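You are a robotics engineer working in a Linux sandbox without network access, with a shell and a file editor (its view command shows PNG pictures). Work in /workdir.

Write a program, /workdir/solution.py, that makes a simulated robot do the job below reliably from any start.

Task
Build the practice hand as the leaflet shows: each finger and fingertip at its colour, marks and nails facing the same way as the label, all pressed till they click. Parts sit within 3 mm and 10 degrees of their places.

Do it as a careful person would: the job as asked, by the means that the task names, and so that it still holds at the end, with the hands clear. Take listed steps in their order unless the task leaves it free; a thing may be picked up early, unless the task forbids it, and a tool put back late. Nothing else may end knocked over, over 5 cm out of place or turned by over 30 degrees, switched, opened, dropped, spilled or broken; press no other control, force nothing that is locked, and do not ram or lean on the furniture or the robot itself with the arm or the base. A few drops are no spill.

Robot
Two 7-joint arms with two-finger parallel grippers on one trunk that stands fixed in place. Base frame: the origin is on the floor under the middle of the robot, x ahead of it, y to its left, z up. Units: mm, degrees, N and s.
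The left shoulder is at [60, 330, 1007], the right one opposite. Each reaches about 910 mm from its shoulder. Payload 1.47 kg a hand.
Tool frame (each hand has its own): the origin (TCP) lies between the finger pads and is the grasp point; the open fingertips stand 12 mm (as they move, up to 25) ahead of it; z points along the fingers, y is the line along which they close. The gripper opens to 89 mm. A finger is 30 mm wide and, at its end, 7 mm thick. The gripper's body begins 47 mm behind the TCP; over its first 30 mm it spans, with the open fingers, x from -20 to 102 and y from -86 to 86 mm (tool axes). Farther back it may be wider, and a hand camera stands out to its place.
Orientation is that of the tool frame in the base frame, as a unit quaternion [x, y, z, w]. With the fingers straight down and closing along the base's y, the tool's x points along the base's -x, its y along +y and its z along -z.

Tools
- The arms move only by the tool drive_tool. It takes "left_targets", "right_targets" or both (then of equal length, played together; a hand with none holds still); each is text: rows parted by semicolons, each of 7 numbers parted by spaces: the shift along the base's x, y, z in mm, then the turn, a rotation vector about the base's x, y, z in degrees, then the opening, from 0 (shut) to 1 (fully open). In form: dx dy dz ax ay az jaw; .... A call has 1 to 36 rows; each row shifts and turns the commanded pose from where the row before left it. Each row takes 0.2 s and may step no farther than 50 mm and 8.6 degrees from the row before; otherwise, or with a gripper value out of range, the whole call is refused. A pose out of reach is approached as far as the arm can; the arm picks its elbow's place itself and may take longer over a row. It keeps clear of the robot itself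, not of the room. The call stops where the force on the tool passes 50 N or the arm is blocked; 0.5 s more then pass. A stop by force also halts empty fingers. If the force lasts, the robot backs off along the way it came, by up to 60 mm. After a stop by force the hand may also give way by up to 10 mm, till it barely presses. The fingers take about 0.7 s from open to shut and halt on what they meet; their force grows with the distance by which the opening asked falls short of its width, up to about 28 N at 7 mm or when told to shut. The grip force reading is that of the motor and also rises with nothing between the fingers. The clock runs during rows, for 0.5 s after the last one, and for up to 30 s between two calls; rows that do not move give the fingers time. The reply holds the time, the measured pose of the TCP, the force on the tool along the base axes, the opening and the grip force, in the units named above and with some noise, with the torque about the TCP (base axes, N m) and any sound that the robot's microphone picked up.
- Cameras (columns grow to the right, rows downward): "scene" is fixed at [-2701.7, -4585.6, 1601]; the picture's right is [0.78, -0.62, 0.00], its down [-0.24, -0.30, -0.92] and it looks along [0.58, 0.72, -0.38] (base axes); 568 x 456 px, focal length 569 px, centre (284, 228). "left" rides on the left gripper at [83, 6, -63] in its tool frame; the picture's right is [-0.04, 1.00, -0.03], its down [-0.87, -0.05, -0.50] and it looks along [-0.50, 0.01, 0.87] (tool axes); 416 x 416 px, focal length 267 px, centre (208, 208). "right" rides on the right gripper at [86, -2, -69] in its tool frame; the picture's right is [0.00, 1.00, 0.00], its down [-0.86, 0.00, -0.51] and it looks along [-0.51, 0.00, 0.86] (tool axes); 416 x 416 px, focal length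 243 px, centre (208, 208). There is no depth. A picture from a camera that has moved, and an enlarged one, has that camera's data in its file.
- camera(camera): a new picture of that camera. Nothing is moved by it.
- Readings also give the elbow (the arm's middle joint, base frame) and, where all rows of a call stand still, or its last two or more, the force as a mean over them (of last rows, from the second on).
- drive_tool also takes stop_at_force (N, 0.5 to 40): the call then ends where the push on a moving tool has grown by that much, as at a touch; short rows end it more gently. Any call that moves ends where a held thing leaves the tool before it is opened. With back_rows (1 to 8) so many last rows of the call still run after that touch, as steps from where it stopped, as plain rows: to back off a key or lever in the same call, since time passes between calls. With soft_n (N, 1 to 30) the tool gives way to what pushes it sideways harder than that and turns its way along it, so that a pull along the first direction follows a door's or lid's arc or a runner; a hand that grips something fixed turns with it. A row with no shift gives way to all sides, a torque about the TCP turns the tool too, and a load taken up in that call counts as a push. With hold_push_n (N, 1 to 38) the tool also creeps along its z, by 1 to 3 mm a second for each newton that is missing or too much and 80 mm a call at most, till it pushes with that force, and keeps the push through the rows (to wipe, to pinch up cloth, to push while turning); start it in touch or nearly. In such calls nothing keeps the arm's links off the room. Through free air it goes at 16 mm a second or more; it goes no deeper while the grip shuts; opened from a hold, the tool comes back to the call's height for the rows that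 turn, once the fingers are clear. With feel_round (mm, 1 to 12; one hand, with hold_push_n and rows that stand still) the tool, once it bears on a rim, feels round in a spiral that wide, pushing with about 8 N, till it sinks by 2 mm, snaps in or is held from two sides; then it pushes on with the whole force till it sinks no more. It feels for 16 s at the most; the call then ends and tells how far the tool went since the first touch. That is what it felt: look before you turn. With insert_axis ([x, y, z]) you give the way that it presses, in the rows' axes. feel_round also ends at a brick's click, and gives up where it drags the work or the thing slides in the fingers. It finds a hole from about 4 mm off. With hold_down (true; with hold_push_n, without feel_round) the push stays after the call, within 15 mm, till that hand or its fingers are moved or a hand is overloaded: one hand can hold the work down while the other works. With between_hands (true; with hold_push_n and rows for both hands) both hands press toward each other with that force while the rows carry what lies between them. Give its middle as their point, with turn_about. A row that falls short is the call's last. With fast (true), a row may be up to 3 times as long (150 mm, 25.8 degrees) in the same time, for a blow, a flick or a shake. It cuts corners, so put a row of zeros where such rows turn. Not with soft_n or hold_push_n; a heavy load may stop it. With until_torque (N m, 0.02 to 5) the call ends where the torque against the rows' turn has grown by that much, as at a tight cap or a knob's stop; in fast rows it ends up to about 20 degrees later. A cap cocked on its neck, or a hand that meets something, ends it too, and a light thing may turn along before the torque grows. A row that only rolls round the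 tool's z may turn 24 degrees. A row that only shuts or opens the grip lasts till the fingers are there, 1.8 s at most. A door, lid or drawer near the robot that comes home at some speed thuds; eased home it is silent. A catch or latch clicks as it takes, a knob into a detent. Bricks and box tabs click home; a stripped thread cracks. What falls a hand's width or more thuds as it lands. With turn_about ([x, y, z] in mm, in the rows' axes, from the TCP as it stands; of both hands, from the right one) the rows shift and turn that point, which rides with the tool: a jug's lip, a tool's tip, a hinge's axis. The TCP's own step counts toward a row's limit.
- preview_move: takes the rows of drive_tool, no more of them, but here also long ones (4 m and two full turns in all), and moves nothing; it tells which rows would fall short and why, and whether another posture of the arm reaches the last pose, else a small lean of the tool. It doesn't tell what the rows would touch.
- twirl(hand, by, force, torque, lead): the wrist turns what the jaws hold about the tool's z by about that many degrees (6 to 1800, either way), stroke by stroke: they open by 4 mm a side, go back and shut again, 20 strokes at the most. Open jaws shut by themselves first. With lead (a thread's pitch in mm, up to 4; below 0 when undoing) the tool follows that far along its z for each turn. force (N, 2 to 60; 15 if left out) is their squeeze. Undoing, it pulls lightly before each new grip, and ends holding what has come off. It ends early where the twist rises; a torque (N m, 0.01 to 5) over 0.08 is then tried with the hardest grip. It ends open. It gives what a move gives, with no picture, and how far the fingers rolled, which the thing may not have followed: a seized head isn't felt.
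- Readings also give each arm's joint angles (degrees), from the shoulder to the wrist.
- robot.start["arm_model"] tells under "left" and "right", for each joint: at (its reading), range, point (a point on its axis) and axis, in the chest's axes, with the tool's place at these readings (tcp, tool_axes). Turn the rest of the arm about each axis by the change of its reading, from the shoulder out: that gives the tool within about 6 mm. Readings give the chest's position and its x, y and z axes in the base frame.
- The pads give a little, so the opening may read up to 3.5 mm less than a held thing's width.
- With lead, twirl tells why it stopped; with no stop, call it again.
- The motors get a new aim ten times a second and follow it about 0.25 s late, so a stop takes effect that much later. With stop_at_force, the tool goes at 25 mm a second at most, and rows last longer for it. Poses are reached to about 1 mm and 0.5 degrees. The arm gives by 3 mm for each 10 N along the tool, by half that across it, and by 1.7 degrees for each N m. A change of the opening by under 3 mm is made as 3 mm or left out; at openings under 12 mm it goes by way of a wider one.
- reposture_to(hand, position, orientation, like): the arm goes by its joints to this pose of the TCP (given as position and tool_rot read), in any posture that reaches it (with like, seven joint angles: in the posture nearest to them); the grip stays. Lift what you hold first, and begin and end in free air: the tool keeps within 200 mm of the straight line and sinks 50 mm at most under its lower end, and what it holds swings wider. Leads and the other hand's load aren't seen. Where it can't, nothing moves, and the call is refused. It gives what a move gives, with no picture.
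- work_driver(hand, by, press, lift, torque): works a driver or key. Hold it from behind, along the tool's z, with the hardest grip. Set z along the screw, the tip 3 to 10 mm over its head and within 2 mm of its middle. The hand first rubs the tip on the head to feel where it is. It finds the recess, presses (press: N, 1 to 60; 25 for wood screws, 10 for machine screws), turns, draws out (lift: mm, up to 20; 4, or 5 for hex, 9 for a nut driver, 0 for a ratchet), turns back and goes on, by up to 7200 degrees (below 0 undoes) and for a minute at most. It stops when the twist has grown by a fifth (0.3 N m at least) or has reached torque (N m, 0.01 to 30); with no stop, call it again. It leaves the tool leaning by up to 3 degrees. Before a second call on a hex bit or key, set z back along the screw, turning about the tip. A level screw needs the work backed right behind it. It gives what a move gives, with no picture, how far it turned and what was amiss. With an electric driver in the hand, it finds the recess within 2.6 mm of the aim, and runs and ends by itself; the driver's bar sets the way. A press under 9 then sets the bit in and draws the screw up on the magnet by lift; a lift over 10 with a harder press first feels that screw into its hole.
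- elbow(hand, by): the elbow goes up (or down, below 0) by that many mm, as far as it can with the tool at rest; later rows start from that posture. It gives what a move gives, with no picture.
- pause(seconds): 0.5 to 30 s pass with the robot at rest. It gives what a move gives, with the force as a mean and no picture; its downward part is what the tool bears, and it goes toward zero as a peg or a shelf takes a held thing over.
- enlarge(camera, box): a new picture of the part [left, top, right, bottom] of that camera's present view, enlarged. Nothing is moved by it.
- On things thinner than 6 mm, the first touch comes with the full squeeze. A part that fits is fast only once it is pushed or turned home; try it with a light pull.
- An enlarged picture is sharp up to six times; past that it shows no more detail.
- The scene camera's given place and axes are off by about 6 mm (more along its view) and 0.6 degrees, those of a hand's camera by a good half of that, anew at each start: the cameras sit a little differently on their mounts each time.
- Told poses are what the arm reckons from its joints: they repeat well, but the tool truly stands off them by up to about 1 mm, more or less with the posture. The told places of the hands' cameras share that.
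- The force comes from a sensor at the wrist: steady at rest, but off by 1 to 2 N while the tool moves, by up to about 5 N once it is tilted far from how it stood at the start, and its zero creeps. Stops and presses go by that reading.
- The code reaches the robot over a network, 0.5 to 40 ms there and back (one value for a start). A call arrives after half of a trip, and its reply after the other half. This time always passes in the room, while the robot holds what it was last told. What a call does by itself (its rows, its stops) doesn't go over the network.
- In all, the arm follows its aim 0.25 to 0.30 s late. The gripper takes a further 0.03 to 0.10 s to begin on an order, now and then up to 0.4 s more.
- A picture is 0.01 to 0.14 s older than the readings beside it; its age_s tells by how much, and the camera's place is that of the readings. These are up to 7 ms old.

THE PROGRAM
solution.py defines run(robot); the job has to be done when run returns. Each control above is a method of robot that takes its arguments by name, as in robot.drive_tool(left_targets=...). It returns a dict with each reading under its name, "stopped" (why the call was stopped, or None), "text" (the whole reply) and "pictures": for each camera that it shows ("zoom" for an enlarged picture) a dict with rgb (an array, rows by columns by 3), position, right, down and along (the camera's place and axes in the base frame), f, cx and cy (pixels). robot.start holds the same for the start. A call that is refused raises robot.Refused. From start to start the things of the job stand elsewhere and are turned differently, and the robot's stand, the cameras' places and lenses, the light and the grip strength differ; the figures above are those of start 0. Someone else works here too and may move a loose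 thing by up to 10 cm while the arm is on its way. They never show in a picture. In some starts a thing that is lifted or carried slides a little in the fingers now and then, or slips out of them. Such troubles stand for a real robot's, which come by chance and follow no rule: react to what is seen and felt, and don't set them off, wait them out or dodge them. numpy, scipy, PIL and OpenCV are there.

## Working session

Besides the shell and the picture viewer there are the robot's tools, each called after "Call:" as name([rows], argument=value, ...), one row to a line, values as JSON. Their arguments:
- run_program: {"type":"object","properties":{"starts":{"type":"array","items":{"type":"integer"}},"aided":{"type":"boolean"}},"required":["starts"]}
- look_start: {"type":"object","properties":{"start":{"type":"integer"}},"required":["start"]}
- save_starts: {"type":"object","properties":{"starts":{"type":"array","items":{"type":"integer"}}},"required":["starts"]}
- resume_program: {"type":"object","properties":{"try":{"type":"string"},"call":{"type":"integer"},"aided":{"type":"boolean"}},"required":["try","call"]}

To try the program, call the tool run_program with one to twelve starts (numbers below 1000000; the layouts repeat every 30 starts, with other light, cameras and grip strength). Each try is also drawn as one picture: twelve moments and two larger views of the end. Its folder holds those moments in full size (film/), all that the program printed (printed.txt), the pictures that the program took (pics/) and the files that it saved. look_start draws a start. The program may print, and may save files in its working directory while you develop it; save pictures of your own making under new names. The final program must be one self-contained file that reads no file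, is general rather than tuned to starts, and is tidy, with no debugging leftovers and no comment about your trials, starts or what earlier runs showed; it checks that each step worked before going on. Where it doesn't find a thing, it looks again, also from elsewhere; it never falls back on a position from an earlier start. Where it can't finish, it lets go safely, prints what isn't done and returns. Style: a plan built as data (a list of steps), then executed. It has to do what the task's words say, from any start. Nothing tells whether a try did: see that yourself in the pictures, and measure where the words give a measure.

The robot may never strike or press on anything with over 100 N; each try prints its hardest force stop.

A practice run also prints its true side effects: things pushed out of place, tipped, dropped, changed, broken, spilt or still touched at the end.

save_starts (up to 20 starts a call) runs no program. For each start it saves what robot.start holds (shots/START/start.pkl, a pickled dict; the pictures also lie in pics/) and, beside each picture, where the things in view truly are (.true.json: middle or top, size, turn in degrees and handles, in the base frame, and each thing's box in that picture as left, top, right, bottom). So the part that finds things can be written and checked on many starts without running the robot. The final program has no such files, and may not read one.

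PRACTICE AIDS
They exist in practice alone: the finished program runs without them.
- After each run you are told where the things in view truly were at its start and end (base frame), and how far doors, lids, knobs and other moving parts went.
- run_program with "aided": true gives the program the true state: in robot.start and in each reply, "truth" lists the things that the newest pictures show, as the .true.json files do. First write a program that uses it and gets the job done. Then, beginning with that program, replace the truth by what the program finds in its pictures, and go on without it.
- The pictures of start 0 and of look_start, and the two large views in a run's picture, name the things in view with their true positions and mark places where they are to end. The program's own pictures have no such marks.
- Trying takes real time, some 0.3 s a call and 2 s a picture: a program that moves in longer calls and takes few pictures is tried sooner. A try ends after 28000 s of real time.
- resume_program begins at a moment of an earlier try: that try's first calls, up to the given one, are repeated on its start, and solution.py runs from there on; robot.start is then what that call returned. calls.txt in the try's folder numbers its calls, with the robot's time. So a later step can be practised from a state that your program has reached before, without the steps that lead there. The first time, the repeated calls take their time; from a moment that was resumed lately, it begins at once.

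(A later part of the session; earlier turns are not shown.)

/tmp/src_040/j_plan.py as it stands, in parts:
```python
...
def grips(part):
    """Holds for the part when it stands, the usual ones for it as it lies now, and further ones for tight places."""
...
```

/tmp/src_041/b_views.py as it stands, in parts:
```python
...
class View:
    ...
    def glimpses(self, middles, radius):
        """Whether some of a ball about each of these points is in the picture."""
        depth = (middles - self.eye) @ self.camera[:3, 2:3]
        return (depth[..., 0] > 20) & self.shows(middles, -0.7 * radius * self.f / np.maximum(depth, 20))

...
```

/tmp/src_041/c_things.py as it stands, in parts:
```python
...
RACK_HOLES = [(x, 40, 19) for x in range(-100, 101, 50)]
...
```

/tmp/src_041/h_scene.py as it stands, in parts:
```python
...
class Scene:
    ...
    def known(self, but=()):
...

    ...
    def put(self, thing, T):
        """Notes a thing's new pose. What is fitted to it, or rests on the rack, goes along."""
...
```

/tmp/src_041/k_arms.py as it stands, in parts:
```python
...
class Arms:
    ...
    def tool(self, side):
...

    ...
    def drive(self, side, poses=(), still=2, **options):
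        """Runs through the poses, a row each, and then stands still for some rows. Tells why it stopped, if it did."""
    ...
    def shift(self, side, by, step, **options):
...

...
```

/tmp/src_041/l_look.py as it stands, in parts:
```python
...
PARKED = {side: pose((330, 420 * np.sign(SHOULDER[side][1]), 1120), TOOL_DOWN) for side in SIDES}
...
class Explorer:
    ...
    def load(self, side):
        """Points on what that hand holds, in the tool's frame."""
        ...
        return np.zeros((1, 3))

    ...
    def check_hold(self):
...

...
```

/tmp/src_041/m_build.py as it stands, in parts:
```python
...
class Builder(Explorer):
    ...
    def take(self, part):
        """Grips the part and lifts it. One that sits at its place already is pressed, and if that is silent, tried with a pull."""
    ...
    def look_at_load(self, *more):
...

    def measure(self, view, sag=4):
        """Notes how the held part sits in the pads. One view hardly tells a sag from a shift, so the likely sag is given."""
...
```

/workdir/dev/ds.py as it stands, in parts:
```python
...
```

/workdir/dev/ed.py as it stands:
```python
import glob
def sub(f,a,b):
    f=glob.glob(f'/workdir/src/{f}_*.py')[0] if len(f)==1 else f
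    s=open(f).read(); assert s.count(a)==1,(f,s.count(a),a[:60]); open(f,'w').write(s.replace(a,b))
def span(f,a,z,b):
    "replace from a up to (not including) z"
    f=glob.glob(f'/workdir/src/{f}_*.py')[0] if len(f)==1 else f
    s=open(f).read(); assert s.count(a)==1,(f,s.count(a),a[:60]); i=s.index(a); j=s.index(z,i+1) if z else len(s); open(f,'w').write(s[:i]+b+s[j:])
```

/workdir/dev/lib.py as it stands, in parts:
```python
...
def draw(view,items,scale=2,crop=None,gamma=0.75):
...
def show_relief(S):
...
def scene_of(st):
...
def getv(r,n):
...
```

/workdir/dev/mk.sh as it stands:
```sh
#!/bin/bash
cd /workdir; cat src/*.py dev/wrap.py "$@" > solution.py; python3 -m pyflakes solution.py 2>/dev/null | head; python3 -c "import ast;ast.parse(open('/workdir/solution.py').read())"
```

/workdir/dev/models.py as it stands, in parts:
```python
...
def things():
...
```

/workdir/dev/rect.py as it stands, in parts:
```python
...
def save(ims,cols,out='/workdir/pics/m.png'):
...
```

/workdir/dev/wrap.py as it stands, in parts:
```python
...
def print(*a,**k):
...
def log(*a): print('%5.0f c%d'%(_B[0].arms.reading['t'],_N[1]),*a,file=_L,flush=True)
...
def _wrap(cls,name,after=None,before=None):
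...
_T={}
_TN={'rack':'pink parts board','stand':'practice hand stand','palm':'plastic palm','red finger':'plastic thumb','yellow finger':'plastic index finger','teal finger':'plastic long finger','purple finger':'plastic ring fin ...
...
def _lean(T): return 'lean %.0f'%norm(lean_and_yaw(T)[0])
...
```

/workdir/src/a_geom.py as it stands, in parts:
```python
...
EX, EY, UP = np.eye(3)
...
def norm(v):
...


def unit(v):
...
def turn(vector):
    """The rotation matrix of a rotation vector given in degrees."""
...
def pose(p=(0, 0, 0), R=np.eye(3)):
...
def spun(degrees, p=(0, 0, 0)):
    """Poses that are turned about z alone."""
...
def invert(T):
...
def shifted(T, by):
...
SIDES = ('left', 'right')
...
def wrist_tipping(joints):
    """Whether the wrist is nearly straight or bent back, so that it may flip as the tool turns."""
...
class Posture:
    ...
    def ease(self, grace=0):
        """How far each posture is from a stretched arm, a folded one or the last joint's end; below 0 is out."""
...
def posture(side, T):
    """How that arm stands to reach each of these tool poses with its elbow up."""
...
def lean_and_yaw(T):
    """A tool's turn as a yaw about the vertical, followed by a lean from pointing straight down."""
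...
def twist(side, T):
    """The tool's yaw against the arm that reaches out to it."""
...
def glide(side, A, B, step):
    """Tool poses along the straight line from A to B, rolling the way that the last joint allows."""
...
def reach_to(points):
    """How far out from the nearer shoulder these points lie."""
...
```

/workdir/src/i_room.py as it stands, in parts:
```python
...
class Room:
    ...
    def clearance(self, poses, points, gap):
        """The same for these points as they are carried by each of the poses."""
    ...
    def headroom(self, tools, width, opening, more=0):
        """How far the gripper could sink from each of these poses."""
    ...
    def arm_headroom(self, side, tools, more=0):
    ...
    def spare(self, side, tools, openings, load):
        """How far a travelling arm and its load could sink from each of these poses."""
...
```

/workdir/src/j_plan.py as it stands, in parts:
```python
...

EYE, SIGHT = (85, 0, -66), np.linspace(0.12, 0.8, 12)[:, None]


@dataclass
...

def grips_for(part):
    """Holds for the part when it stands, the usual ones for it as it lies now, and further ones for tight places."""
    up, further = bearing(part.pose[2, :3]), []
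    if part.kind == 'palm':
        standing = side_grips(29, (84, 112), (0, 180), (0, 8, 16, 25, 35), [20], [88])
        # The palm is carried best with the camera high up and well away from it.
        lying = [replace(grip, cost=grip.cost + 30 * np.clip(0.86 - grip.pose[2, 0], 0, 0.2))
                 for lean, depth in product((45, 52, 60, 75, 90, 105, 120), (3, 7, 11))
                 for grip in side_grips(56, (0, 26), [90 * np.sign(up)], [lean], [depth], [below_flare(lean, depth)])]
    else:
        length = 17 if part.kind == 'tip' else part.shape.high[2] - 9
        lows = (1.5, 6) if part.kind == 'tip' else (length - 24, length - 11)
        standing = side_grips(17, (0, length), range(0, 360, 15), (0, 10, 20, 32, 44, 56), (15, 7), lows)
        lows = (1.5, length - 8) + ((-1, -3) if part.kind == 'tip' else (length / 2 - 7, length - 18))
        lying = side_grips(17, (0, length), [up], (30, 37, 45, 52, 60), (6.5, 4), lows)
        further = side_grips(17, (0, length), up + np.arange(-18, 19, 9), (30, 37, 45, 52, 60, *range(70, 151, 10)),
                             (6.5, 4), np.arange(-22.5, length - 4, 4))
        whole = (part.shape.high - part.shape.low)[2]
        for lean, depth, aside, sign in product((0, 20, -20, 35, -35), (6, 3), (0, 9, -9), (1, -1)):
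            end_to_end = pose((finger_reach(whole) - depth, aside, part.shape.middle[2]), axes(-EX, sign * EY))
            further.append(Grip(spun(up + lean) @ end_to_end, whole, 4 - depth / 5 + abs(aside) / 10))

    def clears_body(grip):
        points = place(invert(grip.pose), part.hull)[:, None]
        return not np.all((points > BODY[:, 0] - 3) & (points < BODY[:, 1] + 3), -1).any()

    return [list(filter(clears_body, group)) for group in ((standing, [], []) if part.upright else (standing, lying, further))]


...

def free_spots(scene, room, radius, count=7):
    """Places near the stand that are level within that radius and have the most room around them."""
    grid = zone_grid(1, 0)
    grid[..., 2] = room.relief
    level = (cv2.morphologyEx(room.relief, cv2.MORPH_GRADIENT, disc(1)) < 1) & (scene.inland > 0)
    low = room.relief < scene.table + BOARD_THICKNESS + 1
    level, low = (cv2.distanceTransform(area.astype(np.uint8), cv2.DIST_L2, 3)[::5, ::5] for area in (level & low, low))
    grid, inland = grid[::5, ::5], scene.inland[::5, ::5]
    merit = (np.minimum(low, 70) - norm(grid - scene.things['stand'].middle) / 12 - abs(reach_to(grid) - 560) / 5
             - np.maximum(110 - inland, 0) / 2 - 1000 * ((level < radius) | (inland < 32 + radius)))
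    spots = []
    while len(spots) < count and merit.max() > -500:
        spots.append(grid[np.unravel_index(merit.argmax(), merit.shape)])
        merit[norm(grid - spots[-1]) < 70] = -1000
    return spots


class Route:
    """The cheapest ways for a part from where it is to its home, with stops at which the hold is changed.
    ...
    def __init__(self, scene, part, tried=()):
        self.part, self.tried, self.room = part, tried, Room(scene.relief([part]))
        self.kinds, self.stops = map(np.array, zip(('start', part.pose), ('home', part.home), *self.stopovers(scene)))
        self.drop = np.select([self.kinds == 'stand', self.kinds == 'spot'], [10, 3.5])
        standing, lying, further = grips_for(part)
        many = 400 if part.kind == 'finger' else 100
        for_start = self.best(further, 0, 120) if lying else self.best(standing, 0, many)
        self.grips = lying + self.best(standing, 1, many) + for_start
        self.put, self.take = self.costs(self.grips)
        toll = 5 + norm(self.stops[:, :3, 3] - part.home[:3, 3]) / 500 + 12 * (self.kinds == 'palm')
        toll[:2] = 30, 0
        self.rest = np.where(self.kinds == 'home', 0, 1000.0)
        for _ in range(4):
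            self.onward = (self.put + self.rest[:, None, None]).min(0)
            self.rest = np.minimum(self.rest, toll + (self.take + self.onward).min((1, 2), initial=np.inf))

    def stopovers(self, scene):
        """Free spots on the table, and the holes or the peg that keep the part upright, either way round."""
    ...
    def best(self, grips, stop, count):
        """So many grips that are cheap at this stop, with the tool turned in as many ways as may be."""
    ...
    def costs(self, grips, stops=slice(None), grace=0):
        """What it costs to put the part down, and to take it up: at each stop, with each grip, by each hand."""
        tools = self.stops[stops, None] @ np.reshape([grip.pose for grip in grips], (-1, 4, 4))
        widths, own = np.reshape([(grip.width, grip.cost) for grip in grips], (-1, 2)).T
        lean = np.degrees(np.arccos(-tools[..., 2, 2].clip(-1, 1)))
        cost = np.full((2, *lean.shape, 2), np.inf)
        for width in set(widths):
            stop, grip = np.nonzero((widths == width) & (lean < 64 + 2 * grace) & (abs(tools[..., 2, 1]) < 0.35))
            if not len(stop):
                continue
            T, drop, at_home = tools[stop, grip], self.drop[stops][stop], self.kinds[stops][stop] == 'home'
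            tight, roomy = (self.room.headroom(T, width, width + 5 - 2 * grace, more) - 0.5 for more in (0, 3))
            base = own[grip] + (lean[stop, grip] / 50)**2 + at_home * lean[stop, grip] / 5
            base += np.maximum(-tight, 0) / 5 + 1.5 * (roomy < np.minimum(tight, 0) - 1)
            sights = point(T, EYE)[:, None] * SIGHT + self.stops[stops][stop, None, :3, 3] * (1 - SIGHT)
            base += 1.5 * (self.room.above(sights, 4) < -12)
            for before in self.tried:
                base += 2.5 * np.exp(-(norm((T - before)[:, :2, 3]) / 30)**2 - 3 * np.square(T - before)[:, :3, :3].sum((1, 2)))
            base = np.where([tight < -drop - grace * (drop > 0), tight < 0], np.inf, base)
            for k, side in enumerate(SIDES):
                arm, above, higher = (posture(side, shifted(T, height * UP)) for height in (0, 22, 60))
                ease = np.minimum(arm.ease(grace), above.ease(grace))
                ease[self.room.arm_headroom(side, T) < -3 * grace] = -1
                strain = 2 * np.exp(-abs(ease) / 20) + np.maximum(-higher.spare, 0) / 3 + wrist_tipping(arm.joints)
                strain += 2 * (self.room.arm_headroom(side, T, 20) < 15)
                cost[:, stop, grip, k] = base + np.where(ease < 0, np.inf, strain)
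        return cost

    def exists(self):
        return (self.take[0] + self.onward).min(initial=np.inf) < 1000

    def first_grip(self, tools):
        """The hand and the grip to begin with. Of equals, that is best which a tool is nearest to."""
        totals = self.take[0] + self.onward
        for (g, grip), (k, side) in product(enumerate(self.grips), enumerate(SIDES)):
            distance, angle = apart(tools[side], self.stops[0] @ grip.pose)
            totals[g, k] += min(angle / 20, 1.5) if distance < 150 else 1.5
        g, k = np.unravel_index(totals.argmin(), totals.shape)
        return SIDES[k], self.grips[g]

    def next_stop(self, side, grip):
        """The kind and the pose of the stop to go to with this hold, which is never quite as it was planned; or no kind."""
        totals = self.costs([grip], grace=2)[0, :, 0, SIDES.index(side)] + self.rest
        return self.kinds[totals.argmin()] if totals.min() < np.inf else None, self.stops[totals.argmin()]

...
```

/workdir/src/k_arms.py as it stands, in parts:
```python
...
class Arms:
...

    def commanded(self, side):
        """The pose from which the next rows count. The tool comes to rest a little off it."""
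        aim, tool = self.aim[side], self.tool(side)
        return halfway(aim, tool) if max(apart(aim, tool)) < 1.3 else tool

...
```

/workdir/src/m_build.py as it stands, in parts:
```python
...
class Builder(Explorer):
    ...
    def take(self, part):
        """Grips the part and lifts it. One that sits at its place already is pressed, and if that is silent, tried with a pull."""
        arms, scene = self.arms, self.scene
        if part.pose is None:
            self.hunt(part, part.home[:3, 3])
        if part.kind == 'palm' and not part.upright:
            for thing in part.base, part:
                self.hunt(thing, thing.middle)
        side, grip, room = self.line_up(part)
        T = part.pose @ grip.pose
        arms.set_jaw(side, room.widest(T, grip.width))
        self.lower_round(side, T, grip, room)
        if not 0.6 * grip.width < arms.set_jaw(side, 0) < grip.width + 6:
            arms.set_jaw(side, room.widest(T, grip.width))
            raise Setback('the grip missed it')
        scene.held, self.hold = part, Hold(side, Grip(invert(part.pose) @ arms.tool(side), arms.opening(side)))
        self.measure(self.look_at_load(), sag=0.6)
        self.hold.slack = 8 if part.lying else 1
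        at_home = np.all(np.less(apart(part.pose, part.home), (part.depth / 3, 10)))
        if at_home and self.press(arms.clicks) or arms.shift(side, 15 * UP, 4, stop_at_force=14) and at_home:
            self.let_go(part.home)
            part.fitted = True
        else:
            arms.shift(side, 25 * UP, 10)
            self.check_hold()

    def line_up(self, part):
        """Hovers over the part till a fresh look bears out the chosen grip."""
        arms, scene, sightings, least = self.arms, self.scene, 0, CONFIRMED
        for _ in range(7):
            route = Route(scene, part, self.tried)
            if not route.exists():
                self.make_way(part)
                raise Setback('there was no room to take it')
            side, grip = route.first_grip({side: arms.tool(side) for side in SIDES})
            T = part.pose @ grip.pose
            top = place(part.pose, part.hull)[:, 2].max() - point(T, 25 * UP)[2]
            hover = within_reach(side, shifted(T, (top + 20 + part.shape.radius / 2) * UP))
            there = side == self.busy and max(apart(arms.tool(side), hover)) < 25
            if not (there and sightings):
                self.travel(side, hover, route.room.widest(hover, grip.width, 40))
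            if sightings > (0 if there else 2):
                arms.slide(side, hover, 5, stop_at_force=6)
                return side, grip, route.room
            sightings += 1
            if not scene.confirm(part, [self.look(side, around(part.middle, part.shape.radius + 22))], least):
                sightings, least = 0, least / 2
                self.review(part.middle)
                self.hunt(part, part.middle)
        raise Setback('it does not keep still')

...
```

```bash
cd /workdir && export OMP_NUM_THREADS=1; python3 - <<'E'
exec(open('/workdir/dev/ed.py').read())
sub('j','''def free_spots(scene''','''def levering_ways(scene, part):
    """For a finger that is wedged crosswise in the rack: its poses as it is tipped out over its shoulder, either way along the slot."""
    rack = scene.things['rack'].pose
    local = invert(rack) @ part.pose
    if part.kind != 'finger' or norm(local[:3, 3] - RACK_HOLES).min() > 13 or abs(local[1, 0]) < 0.7 or local[2, 2] < 0.42:
        return []
    tilt = np.degrees(np.arctan2(local[0, 2], local[2, 2]))
    tilts = [np.linspace(tilt, end, 7)[:, None] for end in (-FREEING_TILT, FREEING_TILT) if abs(end - tilt) < FREEING_TILT + 12]
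    ways = [pose(a / 8 * EX + 9 * abs(np.sin(np.radians(a))) * UP, turn((a - tilt) * EY) @ local[:3, :3]) for a in tilts]
    return [rack @ shifted(way, (local - way[0])[:3, 3]) for way in ways]


def free_spots(scene''')
sub('j','''EYE, SIGHT = (85, 0, -66), np.linspace(0.12, 0.8, 12)[:, None]
''','''EYE, SIGHT = (85, 0, -66), np.linspace(0.12, 0.8, 12)[:, None]
FREEING_TILT = 70
''')
sub('j','''def grips_for(part):''','''def grips_for(part, wedged):''')
sub('j','''else (length - 24, length - 11)
        standing''','''else (length - 24, max(length - 34, 6) if wedged else length - 11)
        standing''')
sub('j','''((standing, [], []) if part.upright else''','''((standing, [], []) if part.upright or wedged else''')
sub('j','''        standing, lying, further = grips_for(part)
''','''        self.levering = levering_ways(scene, part)
        standing, lying, further = grips_for(part, self.levering)
''')
sub('j','''                cost[:, stop, grip, k] = base + np.where(ease < 0, np.inf, strain)
        return cost
''','''                cost[:, stop, grip, k] = base + np.where(ease < 0, np.inf, strain)
        if self.levering and self.kinds[stops][0] == 'start':
            cost[0, 0] = np.inf
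            for grip, k in np.argwhere(cost[1, 0] < np.inf):
                cost[1, 0, grip, k] += min(self.lever_cost(SIDES[k], grips[grip], way) for way in self.levering)
        return cost

    def lever_cost(self, side, grip, way, grace=0):
        """What speaks against tipping the part along that way. Pads that close along it, far down the part, hold it best."""
        room, tools = self.room, way @ grip.pose
        arm, upper = posture(side, tools), self.part.shape.corners[self.part.shape.corners[..., 2] > 15][::9]
        clear = min(room.headroom(tools, grip.width, grip.width, 3 - grace).min() - 3, room.clearance(way, upper, 3).min(),
                    room.arm_headroom(side, tools).min())
        if min(clear + 2 * grace, arm.ease(grace).min()) < 0:
            return np.inf
        toward = unit(way[-1, :3, 2] * [1, 1, 0])
        return (20 * grip.cost + 4 * (1 - abs(tools[0, :3, 1] @ toward)) + 3 * wrist_tipping(arm.joints).any()
                + 3 * np.exp(-arm.ease().min() / 20) + 3 * (1 + tools[:, 2, 2].max()))
''')
sub('k','''    def commanded(self, side):''','''    def lift_force(self, side):
        return -self.reading[f'{side}_wrist_force'][2]

    def commanded(self, side):''')
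sub('m','''        self.hold.slack = 8 if part.lying else 1
''','''        self.hold.slack = 8 if part.lying else 1
        if levering_ways(scene, part):
            return self.lever_out(Route(scene, part))
''')
sub('m','''    def line_up(self, part):''','''    def lever_out(self, route):
        """Tips the held finger out of the slot that it is wedged in, while a light push keeps the rack down."""
        arms, side, grip = self.arms, self.hold.side, self.hold.grip
        way = min(route.levering, key=lambda way: route.lever_cost(side, grip, way, grace=2))
        tools = shifted(way @ grip.pose, -2 * np.sin(np.linspace(0, np.pi, len(way)))[:, None] * UP)
        for A, B in zip(tools, tools[1:]):
            arms.drive(side, glide(side, A, B, 1.5), still=3, stop_at_force=25)
            self.look_at_load()
        for by in 2, 2, 4, 8:
            arms.shift(side, by * UP, 2, still=3)
            self.look_at_load()
        self.measure(self.look_at_load())
        arms.shift(side, 25 * UP, 10)
        self.check_hold()

    def line_up(self, part):''')
E
cat >> dev/wrap.py <<'E'
def _lal(s,r,b,*a):
    if s.hold and levering_ways(s.scene,s.scene.held):
        sd=s.hold.side; R=s.arms.reading
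        log('   LEVER F',R[sd+'_wrist_force'],'M',R[sd+'_torque'],R[sd+'_opening'],_lean(s.arms.tool(sd)),[(t['centre'],t['tilt']) for t in (_T.get(_TN[n]) for n in (s.scene.held.name,'rack')) if t])
_wrap(Builder,'look_at_load',_lal)
E
dev/mk.sh; cat dev/lg.sh dev/lr.sh
```

```text
#!/bin/bash
# lg.sh run part
d=$(ls -d /workdir/runs/*$1 | tail -1)
sed -n "/PART $2/,/DONE $2/p" $d/log.txt | grep -v "jaw [1-9]" | sed 's/; the commanded pose.*measured one//; s/stopped in row [0-9]* ([a-z]* hand): //; s/{.beyond[^}]*}//; s/  */ /g; s/\[ /[/g' | awk '{k=$3 $4 $5 $7; if($3=="grip" && k==p) next; if($3=="grip") p=k; if($3=="next") p=""; print}' | cut -d' ' -f2- | cut -c1-170
#!/bin/bash
# lr.sh run from to  (line numbers)
d=$(ls -d /workdir/runs/*$1 | tail -1)
sed -n "$2,$3p" $d/log.txt | grep -v "jaw [1-9]" | sed 's/; the commanded pose.*//; s/(the readings are from after the stop)//; s/{.beyond[^}]*}//; s/  */ /g; s/\[ /[/g' | sed 's/^ *[0-9]* //' | cut -c1-160
```

```bash
cd /workdir && export OMP_NUM_THREADS=1; python3 - <<'E'
exec(open('/workdir/dev/ed.py').read())
span('j','''        if self.levering and self.kinds[stops][0]''','    def exists','''        return cost

    def lever_costs(self, side, holds, grace=0):
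        """What speaks against each way of levering with each of these holds. Pads that close along the slot bear the most."""
        room, corners, costs = self.room, self.part.shape.corners, []
        for way in self.levering:
            tools = way[:, None] @ holds
            arm, shape = posture(side, tools), tools.shape[:2]
            ease = np.minimum(arm.ease(grace), room.arm_headroom(side, tools.reshape(-1, 4, 4))).reshape(shape).min(0)
            clear = np.minimum(room.headroom(tools, 17, 17, 3 - grace).min(0) - 3,
                               room.clearance(way, corners[corners[..., 2] > 15][::9], 3).min())
            cost = 4 * (1 - abs(tools[0, :, :3, 1] @ way[-1, :3, 2])) + 3 * (1 + tools[..., 2, 2].max(0))
            cost += 3 * (np.exp(-abs(ease) / 20) + wrist_tipping(arm.joints).reshape(shape).any(0))
            costs.append(np.where(np.minimum(clear + 2 * grace, ease) < 0, np.inf, cost))
        return np.array(costs)

''')
sub('j','''                cost[:, stop, grip, k] = base + np.where(ease < 0, np.inf, strain)
''','''                cost[:, stop, grip, k] = base + np.where(ease < 0, np.inf, strain)
                wedged = grip[(self.kinds[stops][stop] == 'wedged') & (cost[1, stop, grip, k] < np.inf)]
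                if len(wedged):
                    cost[1, 0, wedged, k] += 20 * own[wedged] + self.lever_costs(side, holds[wedged]).min(0)
''')
sub('j','''        tools = self.stops[stops, None] @ np.reshape([grip.pose for grip in grips], (-1, 4, 4))
''','''        holds = np.reshape([grip.pose for grip in grips], (-1, 4, 4))
        tools = self.stops[stops, None] @ holds
''')
sub('j','''        self.kinds, self.stops = map(np.array, zip(('start', part.pose), ('home', part.home), *self.stopovers(scene)))
        self.drop = np.select([self.kinds == 'stand', self.kinds == 'spot'], [10, 3.5])
        self.levering = levering_ways(scene, part)
''','''        self.levering = levering_ways(scene, part)
        ends = ('wedged' if self.levering else 'start', part.pose), ('home', part.home)
        self.kinds, self.stops = map(np.array, zip(*ends, *self.stopovers(scene)))
        self.drop = np.select([self.kinds == 'stand', self.kinds == 'spot', self.kinds == 'wedged'], [10, 3.5, -np.inf])
''')
sub('m','''        way = min(route.levering, key=lambda way: route.lever_cost(side, grip, way, grace=2))
''','''        way = route.levering[route.lever_costs(side, grip.pose[None], grace=2).argmin()]
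''')
E
sed -n '/^class Route/,/def stopovers/p;/def costs/,/def exists/p' src/j_plan.py
cat > /tmp/a.py <<'E'
exec(open('/workdir/dev/lib.py').read())
for r in sorted(glob.glob('/workdir/runs/040_start*'))[:12]:
  for n in ('teal','pink'):
    st=pickle.load(open(f'{r}/s_{n}_finger.pkl','rb')); S=scene_of(st); p=S.things[n+' finger']
    p.pose=S.things['rack'].pose@spun(90,RACK_HOLES[4 if n=='teal' else 2])
    if any(norm(o.pose[:3,3]-p.pose[:3,3])<10 for o in S.known([p])): continue
    t=time.time(); R=Route(S,p); e=R.exists()
    if e:
        side,g=R.first_grip(PARKED); c=R.lever_costs(side,g.pose[None])[:,0]; w=R.levering[c.argmin()]@g.pose
        print(r[-3:],n,'%.1fs'%(time.time()-t),side,c,'lean',norm(lean_and_yaw(w)[0]).round()[[0,-1]],'close %.2f'%abs(w[0,:3,1]@S.things['rack'].pose[:3,0]),'len %.0f'%(6/g.cost),reach_to(p.middle).round())
    else: print(r[-3:],n,'NONE',reach_to(p.middle))
E
python3 /tmp/a.py
```

```text
class Route:
    """The cheapest ways for a part from where it is to its home, with stops at which the hold is changed.

    Tool poses cost more for each time that they have been tried."""

    def __init__(self, scene, part, tried=()):
        self.part, self.tried, self.room = part, tried, Room(scene.relief([part]))
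        self.levering = levering_ways(scene, part)
        ends = ('wedged' if self.levering else 'start', part.pose), ('home', part.home)
        self.kinds, self.stops = map(np.array, zip(*ends, *self.stopovers(scene)))
        self.drop = np.select([self.kinds == 'stand', self.kinds == 'spot', self.kinds == 'wedged'], [10, 3.5, -np.inf])
        standing, lying, further = grips_for(part, self.levering)
        many = 400 if part.kind == 'finger' else 100
        for_start = self.best(further, 0, 120) if lying else self.best(standing, 0, many)
        self.grips = lying + self.best(standing, 1, many) + for_start
        self.put, self.take = self.costs(self.grips)
        toll = 5 + norm(self.stops[:, :3, 3] - part.home[:3, 3]) / 500 + 12 * (self.kinds == 'palm')
        toll[:2] = 30, 0
        self.rest = np.where(self.kinds == 'home', 0, 1000.0)
        for _ in range(4):
            self.onward = (self.put + self.rest[:, None, None]).min(0)
            self.rest = np.minimum(self.rest, toll + (self.take + self.onward).min((1, 2), initial=np.inf))

    def stopovers(self, scene):
    def costs(self, grips, stops=slice(None), grace=0):
        """What it costs to put the part down, and to take it up: at each stop, with each grip, by each hand."""
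        holds = np.reshape([grip.pose for grip in grips], (-1, 4, 4))
        tools = self.stops[stops, None] @ holds
        widths, own = np.reshape([(grip.width, grip.cost) for grip in grips], (-1, 2)).T
        lean = np.degrees(np.arccos(-tools[..., 2, 2].clip(-1, 1)))
        cost = np.full((2, *lean.shape, 2), np.inf)
        for width in set(widths):
            stop, grip = np.nonzero((widths == width) & (lean < 64 + 2 * grace) & (abs(tools[..., 2, 1]) < 0.35))
            if not len(stop):
                continue
            T, drop, at_home = tools[stop, grip], self.drop[stops][stop], self.kinds[stops][stop] == 'home'
            tight, roomy = (self.room.headroom(T, width, width + 5 - 2 * grace, more) - 0.5 for more in (0, 3))
            base = own[grip] + (lean[stop, grip] / 50)**2 + at_home * lean[stop, grip] / 5
            base += np.maximum(-tight, 0) / 5 + 1.5 * (roomy < np.minimum(tight, 0) - 1)
            sights = point(T, EYE)[:, None] * SIGHT + self.stops[stops][stop, None, :3, 3] * (1 - SIGHT)
            base += 1.5 * (self.room.above(sights, 4) < -12)
            for before in self.tried:
                base += 2.5 * np.exp(-(norm((T - before)[:, :2, 3]) / 30)**2 - 3 * np.square(T - before)[:, :3, :3].sum((1, 2)))
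            base = np.where([tight < -drop - grace * (drop > 0), tight < 0], np.inf, base)
            for k, side in enumerate(SIDES):
                arm, above, higher = (posture(side, shifted(T, height * UP)) for height in (0, 22, 60))
                ease = np.minimum(arm.ease(grace), above.ease(grace))
                ease[self.room.arm_headroom(side, T) < -3 * grace] = -1
                strain = 2 * np.exp(-abs(ease) / 20) + np.maximum(-higher.spare, 0) / 3 + wrist_tipping(arm.joints)
                strain += 2 * (self.room.arm_headroom(side, T, 20) < 15)
                cost[:, stop, grip, k] = base + np.where(ease < 0, np.inf, strain)
                wedged = grip[(self.kinds[stops][stop] == 'wedged') & (cost[1, stop, grip, k] < np.inf)]
                if len(wedged):
                    cost[1, 0, wedged, k] += 20 * own[wedged] + self.lever_costs(side, holds[wedged]).min(0)
        return cost

    def lever_costs(self, side, holds, grace=0):
        """What speaks against each way of levering with each of these holds. Pads that close along the slot bear the most."""
        room, corners, costs = self.room, self.part.shape.corners, []
        for way in self.levering:
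            tools = way[:, None] @ holds
            arm, shape = posture(side, tools), tools.shape[:2]
            ease = np.minimum(arm.ease(grace), room.arm_headroom(side, tools.reshape(-1, 4, 4))).reshape(shape).min(0)
            clear = np.minimum(room.headroom(tools, 17, 17, 3 - grace).min(0) - 3,
                               room.clearance(way, corners[corners[..., 2] > 15][::9], 3).min())
            cost = 4 * (1 - abs(tools[0, :, :3, 1] @ way[-1, :3, 2])) + 3 * (1 + tools[..., 2, 2].max(0))
            cost += 3 * (np.exp(-abs(ease) / 20) + wrist_tipping(arm.joints).reshape(shape).any(0))
            costs.append(np.where(np.minimum(clear + 2 * grace, ease) < 0, np.inf, cost))
        return np.array(costs)

    def exists(self):
128 teal 2.3s right [2.99  inf] lean [44. 36.] close 0.50 len 26 664.0
128 pink NONE 658.9093027715529
130 teal 2.2s right [3.04  inf] lean [44. 36.] close 0.50 len 26 638.0
130 pink 1.6s right [ inf 4.27] lean [20. 51.] close 0.26 len 14 652.0
131 teal 2.6s right [3.03  inf] lean [44. 36.] close 0.50 len 26 644.0
131 pink 2.2s right [ inf 4.77] lean [20. 51.] close 0.26 len 14 646.0
132 pink 1.8s left [ inf 5.75] lean [56. 42.] close 0.71 len 12 696.0
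133 teal 2.9s right [ inf 6.86] lean [ 0. 70.] close 0.00 len 33 554.0
133 pink 2.0s right [ inf 6.14] lean [ 0. 70.] close 0.00 len 32 575.0
134 teal 2.6s right [ inf 2.64] lean [20. 61.] close 0.87 len 28 572.0
134 pink 1.8s right [ inf 4.15] lean [20. 51.] close 0.26 len 14 599.0
135 teal 3.0s right [ inf 4.25] lean [20. 51.] close 0.26 len 28 651.0
135 pink 1.7s right [ inf 6.05] lean [10. 60.] close 0.00 len 19 669.0
136 pink 1.6s right [4.52  inf] lean [32. 50.] close 0.71 len 11 716.0
137 teal 2.3s right [3.01  inf] lean [44. 36.] close 0.50 len 26 662.0
137 pink NONE 668.874407994992
138 teal 3.6s right [ inf 2.56] lean [10. 65.] close 0.87 len 30 562.0
138 pink 2.0s right [ inf 5.14] lean [ 0. 70.] close 0.26 len 23 605.0
139 teal 2.6s right [ inf 2.73] lean [20. 61.] close 0.87 len 28 660.0
139 pink 1.7s right [ inf 5.11] lean [10. 61.] close 0.26 len 19 682.0
```

```bash
cd /workdir && dev/mk.sh
```

```text
(no output)
```

Call:
run_program(starts=[52,58,59,50], aided=true)

```text
start 52: the program ran to its end; ended at 2941 s after 1175 calls; force stops 0; side effects: none; picture: runs/049_start52/film.png
truly, at the start (base frame, mm): practice hand stand middle [679.0, -3.0, 792.0], turned 144.0 degrees; plastic palm middle [729.0, 217.0, 791.0], turned 60.0 degrees; plastic thumb middle [659.0, -216.0, 783.0], turned -16.0 degrees; plastic long finger middle [684.0, -345.0, 816.0], turned -97.0 degrees; plastic ring finger middle [703.0, -196.0, 813.0], turned 85.0 degrees; plastic little finger middle [696.0, -246.0, 806.0], turned 173.0 degrees; red fingertip middle [576.0, -254.0, 783.0], turned -179.0 degrees; yellow fingertip middle [633.0, -383.0, 777.0], turned -100.0 degrees; teal fingertip middle [581.0, -170.0, 783.0], turned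 -118.0 degrees; purple fingertip middle [591.0, -136.0, 783.0], turned -5.0 degrees; pink fingertip middle [617.0, -236.0, 792.0], turned -97.0 degrees; pink parts board middle [657.0, -241.0, 778.0], turned -97.0 degrees; instrument tray middle [752.0, -590.0, 784.0], turned -50.0 degrees; cotton pad middle [827.0, -427.0, 772.0], its own corners [[795.0, -400.0, 771.0], [799.0, -450.0, 771.0], [859.0, -454.0, 771.0], [856.0, -404.0, 771.0]], 100% lying open; cotton pad middle [836.0, -359.0, 772.0], its own corners [[809.0, -327.0, 771.0], [804.0, -376.0, 771.0], [863.0, -391.0, 772.0], [868.0, -341.0, 772.0]], 100% lying open
truly, at the end (base frame, mm): practice hand stand middle [634.0, -27.0, 792.0], turned 148.0 degrees; plastic palm middle [810.0, 276.0, 788.0], turned 79.0 degrees; plastic thumb middle [659.0, -216.0, 783.0], turned -16.0 degrees; plastic little finger middle [696.0, -246.0, 806.0], turned 173.0 degrees; red fingertip middle [576.0, -254.0, 783.0], turned -179.0 degrees; teal fingertip middle [581.0, -170.0, 783.0], turned -118.0 degrees; purple fingertip middle [591.0, -136.0, 783.0], turned -5.0 degrees; pink fingertip middle [617.0, -236.0, 792.0], turned -97.0 degrees
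palm: there was no room to take it
Stopped: the palm would not go home. Not done: fit part palm, fit part teal finger, fit part yellow finger, fit part red finger, fit part pink finger, fit part purple finger, fit part teal tip, fit part yellow tip, fit part red tip, fit part pink tip, fit part purple tip, put stand back, inspect
real 2602s cpu 493s 297MB

start 58: the program ran to its end; ended at 3651 s after 1427 calls; force stops 0; side effects: none; picture: runs/049_start58/film.png
truly, at the start (base frame, mm): practice hand stand middle [666.0, -2.0, 790.0], turned -43.0 degrees; plastic palm middle [719.0, 117.0, 829.0], turned -14.0 degrees; plastic thumb middle [597.0, -231.0, 775.0], turned 143.0 degrees; plastic ring finger middle [746.0, -205.0, 811.0], turned -98.0 degrees; plastic little finger middle [710.0, -249.0, 781.0], turned -29.0 degrees; red fingertip middle [694.0, -300.0, 781.0], turned -119.0 degrees; yellow fingertip middle [637.0, -196.0, 781.0], turned 157.0 degrees; teal fingertip middle [641.0, -116.0, 781.0], turned 104.0 degrees; pink fingertip middle [670.0, -231.0, 781.0], turned -151.0 degrees; grey parts board middle [744.0, 179.0, 776.0], turned -96.0 degrees
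truly, at the end (base frame, mm): practice hand stand middle [666.0, 19.0, 790.0], turned -46.0 degrees; plastic palm middle [656.0, 31.0, 847.0], turned -46.0 degrees; plastic thumb middle [620.0, 68.0, 875.0], turned -46.0 degrees; plastic ring finger middle [674.0, 11.0, 929.0], turned -46.0 degrees; plastic little finger middle [690.0, -5.0, 921.0], turned -47.0 degrees; red fingertip middle [619.0, 67.0, 912.0], turned -45.0 degrees; yellow fingertip middle [643.0, 44.0, 971.0], turned -44.0 degrees; teal fingertip middle [658.0, 27.0, 980.0], turned -44.0 degrees; purple fingertip middle [666.0, -324.0, 781.0], turned 11.0 degrees; pink fingertip middle [690.0, -6.0, 960.0], turned -45.0 degrees
truly, parts that move: acetone pump slides from 0 (shut) to 8 (open) mm: -0 at the start, -0 to -0 on the way, -0 at the end
yellow finger: the yellow finger is no longer in the grip
purple finger: it has shifted in the grip
teal tip: there was no room to take it
purple tip: there was no room to take it
Stopped: the purple tip would not go home. Not done: fit part purple tip, put stand back, inspect
real 3765s cpu 963s 310MB

start 59: the program ran to its end; ended at 2239 s after 911 calls; force stops 0; side effects: ph little tip on the floor; picture: runs/049_start59/film.png
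truly, at the start (base frame, mm): practice hand stand middle [544.0, 158.0, 782.0], turned 104.0 degrees; plastic palm middle [559.0, 412.0, 782.0], turned 39.0 degrees; plastic thumb middle [738.0, -12.0, 768.0], turned -165.0 degrees; plastic index finger middle [602.0, 26.0, 774.0], turned -17.0 degrees; plastic long finger middle [647.0, -171.0, 806.0], turned -86.0 degrees; plastic ring finger middle [637.0, -21.0, 804.0], turned -86.0 degrees; plastic little finger middle [673.0, -73.0, 774.0], turned -172.0 degrees; red fingertip middle [540.0, -99.0, 773.0], turned 33.0 degrees; yellow fingertip middle [593.0, -186.0, 773.0], turned -53.0 degrees; teal fingertip middle [511.0, 11.0, 773.0], turned -81.0 degrees; purple fingertip middle [571.0, -137.0, 773.0], turned -150.0 degrees; pink fingertip middle [581.0, -100.0, 773.0], turned -30.0 degrees; grey parts board middle [532.0, 367.0, 768.0], turned -92.0 degrees; practice nail middle [712.0, 286.0, 770.0], turned -63.0 degrees; practice nail middle [738.0, 365.0, 770.0], turned -127.0 degrees; gel brush middle [734.0, 41.0, 764.0], turned -60.0 degrees
truly, at the end (base frame, mm): practice hand stand middle [544.0, 157.0, 782.0], turned 102.0 degrees; plastic palm middle [547.0, 142.0, 839.0], turned 102.0 degrees; plastic thumb middle [558.0, 91.0, 867.0], turned 103.0 degrees; plastic index finger middle [551.0, 123.0, 919.0], turned 102.0 degrees; plastic ring finger middle [541.0, 168.0, 921.0], turned 101.0 degrees; plastic little finger middle [537.0, 191.0, 913.0], turned 102.0 degrees; teal fingertip middle [547.0, 146.0, 972.0], turned 102.0 degrees; pink fingertip middle [311.0, -97.0, 8.0], turned 112.0 degrees; grey parts board middle [532.0, 367.0, 768.0], turned -92.0 degrees; practice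 hand leaflet middle [463.0, 708.0, 892.0], turned -83.0 degrees
truly, parts that move: acetone pump slides from 0 (shut) to 8 (open) mm: -0 at the start, -0 to -0 on the way, -0 at the end
palm: the stand is not where it was
palm: the pads met something on their way down
palm: it would not go in
palm: its place is taken
red finger: the pads met something on their way down
red finger: the red finger is no longer in the grip
purple finger: it has shifted in the grip
pink tip: the pink tip is no longer in the grip
Stopped: the pink tip is nowhere to be seen. Not done: fit part pink tip, fit part purple tip, put stand back, inspect
real 2277s cpu 371s 292MB

start 50: the program ran to its end; ended at 1610 s after 630 calls; force stops 0; side effects: none; picture: runs/049_start50/film.png
truly, at the start (base frame, mm): practice hand stand middle [599.0, 315.0, 783.0], turned 15.0 degrees; plastic palm middle [481.0, 566.0, 782.0], turned 39.0 degrees; plastic thumb middle [709.0, 57.0, 769.0], turned -68.0 degrees; plastic index finger middle [686.0, 169.0, 772.0], turned 69.0 degrees; plastic long finger middle [627.0, -2.0, 807.0], turned -80.0 degrees; plastic ring finger middle [623.0, 148.0, 804.0], turned -95.0 degrees; plastic little finger middle [624.0, 98.0, 797.0], turned 87.0 degrees; red fingertip middle [577.0, 144.0, 774.0], turned -64.0 degrees; yellow fingertip middle [590.0, -78.0, 768.0], turned -75.0 degrees; teal fingertip middle [584.0, 221.0, 774.0], turned 99.0 degrees; purple fingertip middle [585.0, 47.0, 774.0], turned 153.0 degrees; pink fingertip middle [572.0, 110.0, 774.0], turned -91.0 degrees; grey parts board middle [514.0, 505.0, 769.0], turned -99.0 degrees; pink parts board middle [584.0, 97.0, 769.0], turned -89.0 degrees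; practice nail middle [716.0, 469.0, 771.0], turned -114.0 degrees; practice nail middle [682.0, 564.0, 771.0], turned -22.0 degrees
truly, at the end (base frame, mm): practice hand stand middle [600.0, 311.0, 783.0], turned 11.0 degrees; plastic palm middle [585.0, 308.0, 840.0], turned 10.0 degrees; plastic thumb middle [534.0, 299.0, 868.0], turned 12.0 degrees; plastic index finger middle [566.0, 305.0, 920.0], turned 11.0 degrees; plastic long finger middle [589.0, 309.0, 924.0], turned 11.0 degrees; plastic ring finger middle [612.0, 313.0, 922.0], turned 11.0 degrees; plastic little finger middle [634.0, 317.0, 914.0], turned 9.0 degrees; red fingertip middle [534.0, 299.0, 904.0], turned 13.0 degrees; yellow fingertip middle [566.0, 305.0, 964.0], turned 11.0 degrees; teal fingertip middle [589.0, 309.0, 973.0], turned 7.0 degrees; purple fingertip middle [612.0, 313.0, 968.0], turned 11.0 degrees; pink fingertip middle [634.0, 317.0, 953.0], turned 10.0 degrees; grey parts board middle [514.0, 505.0, 769.0], turned -99.0 degrees
truly, parts that move: acetone pump slides from 0 (shut) to 8 (open) mm: -0 at the start, -0 to -0 on the way, -0 at the end
palm: there was no room to take it
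pink tip: the pink tip is no longer in the grip
purple tip: it has shifted in the grip
All steps are done.
real 1854s cpu 368s 286MB
```

```bash
cd /workdir && dev/lg.sh 049_start58 "teal finger" | head -50; echo; dev/lg.sh 049_start52 "palm" | grep -v " see \|REPOST" | head -30
```

```text
221 c77 PART teal finger
221 c77 grip right w17 lean 10 twist 143 padend [-6.7 3.9 27.5] total 11.2
237 c81 see v22 teal finger 0.70 d[0.1 0.5 0.2] r[0. -0.2 -0.4] err[0 0 -1]
248 c84 feel None off [0.1 0.4 0.4] F [-0.2 0.2 -0.1]
250 c86 jaw 0 -> 17.6 F [-0.3 -0.1 0.1]
250 c87 LEVER F [-0.3, -0.1, 0.1] M [-0.04, -0.03, 0.0] 17.6 lean 10 [([726.0, -353.0, 814.0], 0), ([700.0, -249.0, 776.0], 0)]
250 c87 inhand v23 0.48 d[-0. 0.3 0. ] r[0. 0.3 -1.6] err[0 0 0]
256 c89 LEVER F [0.0, 0.8, 0.3] M [-0.21, 0.11, -0.01] 17.6 lean 11 [([725.0, -360.0, 815.0], 8), ([702.0, -251.0, 776.0], 0)]
259 c91 LEVER F [-0.4, 0.9, 2.4] M [-0.6, 0.16, 0.13] 17.9 lean 20 [([724.0, -368.0, 815.0], 19), ([702.0, -252.0, 781.0], 2)]
262 c93 LEVER F [-3.1, 0.2, 7.8] M [-0.68, 0.22, 0.19] 17.9 lean 31 [([723.0, -375.0, 815.0], 30), ([702.0, -253.0, 786.0], 4)]
265 c95 LEVER F [-5.9, -0.6, 14.3] M [-0.65, 0.13, 0.13] 18.4 lean 43 [([723.0, -382.0, 814.0], 42), ([704.0, -253.0, 790.0], 6)]
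268 c97 LEVER F [-4.2, -2.3, 18.1] M [-0.57, 0.0, 0.12] 18.4 lean 54 [([722.0, -386.0, 810.0], 54), ([705.0, -252.0, 786.0], 4)]
271 c99 LEVER F [2.4, -3.8, 11.5] M [0.36, -0.24, -0.18] 17.6 lean 67 [([722.0, -389.0, 801.0], 75), ([705.0, -250.0, 776.0], 0)]
272 c101 LEVER F [1.2, -2.7, 9.4] M [0.32, -0.19, -0.13] 17.6 lean 67 [([721.0, -388.0, 802.0], 75), ([705.0, -250.0, 776.0], 0)]
274 c103 LEVER F [1.5, -2.4, 6.9] M [0.23, -0.15, -0.1] 17.6 lean 67 [([721.0, -388.0, 802.0], 75), ([705.0, -250.0, 776.0], 0)]
275 c105 LEVER F [1.6, -2.3, 2.6] M [0.08, -0.07, -0.06] 17.6 lean 67 [([719.0, -387.0, 802.0], 74), ([705.0, -250.0, 776.0], 0)]
277 c107 LEVER F [-0.1, -0.4, -0.4] M [0.05, -0.02, -0.01] 17.6 lean 66 [([718.0, -385.0, 808.0], 74), ([705.0, -250.0, 776.0], 0)]
277 c108 LEVER F [-0.1, -0.4, -0.4] M [0.05, -0.02, -0.01] 17.6 lean 66 [([718.0, -385.0, 808.0], 74), ([705.0, -250.0, 776.0], 0)]
277 c108 inhand v34 0.66 d[-1.2 1.8 0.4] r[3.2 1.8 -3.7] err[0 1 0]
280 c109 next home [641. -23.3 903. ] z[0 0 100] yaw-42 lean 13 twist 84 cam low
284 c111 REPOSTURE [-34 38 31 81 4 62 -153] got [-34 38 32 81 4 62 -153] [700.1, -383.5, 912.4] 
286 c112 REPOSTURE [-6 33 0 84 0 63 -140] got [-6 33 -1 84 0 63 -140] [675.4, -399.7, 891.0] 
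292 c114 see v35 stand 0.66 d[-0.6 0.4 -0.3] r[-0.1 -0.1 -0.3] 
295 c116 LEVER F [-0.4, 0.3, -0.3] M [-0.03, -0.07, 0.02] 17.3 lean 13 [([641.0, -23.0, 957.0], 0), ([705.0, -250.0, 776.0], 0)]
295 c116 inhand v36 0.45 d[0. -0.1 0.2] r[-0.3 0. -8.5] err[0 1 0]
295 c116 refine palm d[0.2 -0.1 -0.2] r[0.1 -0.3 0.3]
301 c118 feel 1.4 off [0.3 -0.2 1.4] F [-0.4 -0.1 0.2]
304 c119 push 16 moved [0. 1.5 -0.8] 1.2deg F [-2.1 -0.2 15.5] op 17.3
304 c120 ! ['heard: snap']
308 c120 push 25 moved [-0.3 -0.8 -1.5] 1.2deg F [-2.6 -0.9 24.7] op 17.3
311 c121 push 3 moved [0. -0.6 0.2] 1.0deg F [1.5 0.7 2.5] op 17.3
314 c123 DONE teal finger

209 c68 PART palm
209 c68 HUNT stand [634.1 -26.1 791.7]
221 c74 HUNT palm [729.6 217.2 790.4]
264 c89 HUNT palm [729. 216.6 792.1]
293 c96 jaw 0 -> 0.0 F [0.3 0.3 -0.6]
302 c98 feel None off [-0.2 0. 0.1] F [0.3 0.3 -0.5]
312 c102 HUNT palm [746.8 237.7 792.4]
333 c113 PUSHED palm [18. 21.4 0. ] [14.6 12.4 -0.1]
333 c113 SETBACK there was no room to take it
335 c114 HUNT stand [634.3 -26.7 791.7]
348 c120 HUNT palm [743.6 229.1 792.3]
386 c134 HUNT palm [743.4 228.9 792.6]
411 c141 jaw 0 -> 0.0 F [0.3 0.2 -0.4]
416 c143 feel None off [0.2 1. 0.2] F [0.4 0.2 -0.5]
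426 c147 HUNT palm [734. 241. 792.4]
446 c156 PUSHED palm [-10.3 12.3 0. ] [-10.3 16.9 -0.5]
446 c156 SETBACK there was no room to take it
448 c157 HUNT stand [633.8 -26.8 792.7]
460 c163 HUNT palm [733. 245.9 791.9]
497 c178 HUNT palm [732.9 245.9 792. ]
527 c185 jaw 0 -> 0.0 F [0.4 0.7 -0.6]
535 c187 feel None off [-0.5 0. 0.7] F [0.5 0.9 -0.5]
544 c191 HUNT palm [755.6 253.7 791.9]
565 c202 PUSHED palm [22.6 8.2 0. ] [27.8 14. 0.2]
565 c202 SETBACK there was no room to take it
573 c205 HUNT stand [633.9 -26.8 792.9]
586 c211 HUNT palm [760.7 260. 792.1]
621 c226 HUNT palm [760.3 259.9 791.9]
644 c233 jaw 0 -> 0.0 F [-0.1 1. -0.6]
654 c235 feel None off [0.4 -0.2 0. ] F [0. 0.8 -0.4]
```

```bash
cd /workdir && export OMP_NUM_THREADS=1; cat > /tmp/a.py <<'E'
exec(open('/workdir/dev/lib.py').read())
r='049_start52'
st=pickle.load(open(f'/workdir/runs/{r}/s_palm.pkl','rb')); S=scene_of(st); p=S.things['palm']
print(p.pose, S.things['stand'].pose)
R=Route(S,p); print(R.exists(), np.isfinite(R.take[0]).sum(0), [(k,np.isfinite(R.put[R.kinds==k]).sum(),R.rest[R.kinds==k].min()) for k in set(R.kinds)])
st_,ly,_=grips_for(p,[])
T=p.pose@np.array([g.pose for g in ly])
print('lean',norm(lean_and_yaw(T)[0]).round()); print('head',R.room.headroom(T,56,61).round())
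for sd in SIDES:
    a=posture(sd,T); print(sd,'spare',a.spare.round(),'\n twist',a.twist.round(),'\n arm',R.room.arm_headroom(sd,T).round())
ims=[cv2.resize(show_relief(S),(832,416))]
a=[]
for n in (2,29):
    v,S2=getv(r,n); a.append(draw(v,[(t.shape,t.pose) for t in S.known() if v.glimpses(t.middle,t.shape.radius)],1))
save([ims[0],np.hstack(a)],2)
E
python3 /tmp/a.py
```

```text
[[  0.5    0.06   0.86 689.55]
 [  0.87  -0.02  -0.5  259.51]
 [ -0.01   1.    -0.06 793.37]
 [  0.     0.     0.     1.  ]] [[ -0.85  -0.53  -0.   634.1 ]
 [  0.53  -0.85   0.   -26.08]
 [ -0.    -0.     1.   768.72]
 [  0.     0.     0.     1.  ]]
False [0 0] [(np.str_('spot'), np.int64(1273), np.float64(16.283057514327577)), (np.str_('stand'), np.int64(67), np.float64(5.839462855188259)), (np.str_('home'), np.int64(27), np.float64(0.0)), (np.str_('start'), np.int64(0), np.float64(1000.0))]
lean [48. 48. 48. 48. 48. 48. 41. 41. 41. 41. 41. 41. 33. 33. 33. 33. 33. 33. 18. 18. 18. 18. 18. 18.  3.  3.  3.  3.  3.  3. 12. 12. 12. 12. 12. 12. 27. 27. 27. 27. 27. 27.]
head [  20.   -5.   17.   -8.   13.  -12.   19.    9.   16.    5.   13.    2.   20.   20.   16.   16.   12.   12.   17.   17.   16.   16.   12.   12. -204. -204. -208. -208.
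 -212. -212. -204. -204. -208. -208. -212. -212. -208. -208. -212. -212. -216. -216.]
left spare [-129. -129. -125. -125. -121. -121. -102. -102.  -99.  -99.  -96.  -96.  -70.  -70.  -67.  -67.  -64.  -64.   -5.   -5.   -3.   -3.   -1.   -1.   62.   62.   63.   63.
   63.   63.  125.  125.  125.  125.  126.  126.  171.  171.  171.  171.  171.  171.] 
 twist [157. -23. 157. -23. 157. -23. 157. -23. 157. -23. 157. -23. 157. -23. 157. -23. 157. -23. 157. -23. 157. -23. 157. -23. 157. -23. 157. -23. 157. -23. 157. -23. 157.
 -23. 157. -23. 157. -23. 157. -23. 157. -23.] 
 arm [  84.   84.   80.   80.   77.   77.  102.  102.  103.  103.  106.  106.  136.  136.  132.  132.  135.  135.  161.  161.  -15.  -15.  -18.  -18.  -24.  -24.  -28.  -28.
  -32.  -32.  -48.  -48.  -52.  -52.  -56.  -56.  -92.  -92.  -96.  -96. -100. -100.]
right spare [-229. -229. -227. -227. -224. -224. -216. -216. -215. -215. -213. -213. -202. -202. -201. -201. -199. -199. -175. -175. -175. -175. -174. -174. -151. -151. -151. -151.
 -151. -151. -132. -132. -131. -131. -131. -131. -118. -118. -117. -117. -117. -117.] 
 twist [108. -72. 108. -72. 107. -73. 108. -72. 108. -72. 108. -72. 108. -72. 108. -72. 108. -72. 108. -72. 108. -72. 108. -72. 108. -72. 108. -72. 108. -72. 107. -73. 107.
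 -73. 107. -73. 107. -73. 107. -73. 107. -73.] 
 arm [  84.   84.   80.   80.   77.   77.  102.  102.  103.  103.  106.  106.  136.  136.  132.  132.  135.  135.  161.  161.  157.  157.  153.  153.  180.  180.  176.  176.
  172.  172.  187.  187.   -2.   -2.   -6.   -6.  -92.  -92.  -96.  -96. -100. -100.]
```

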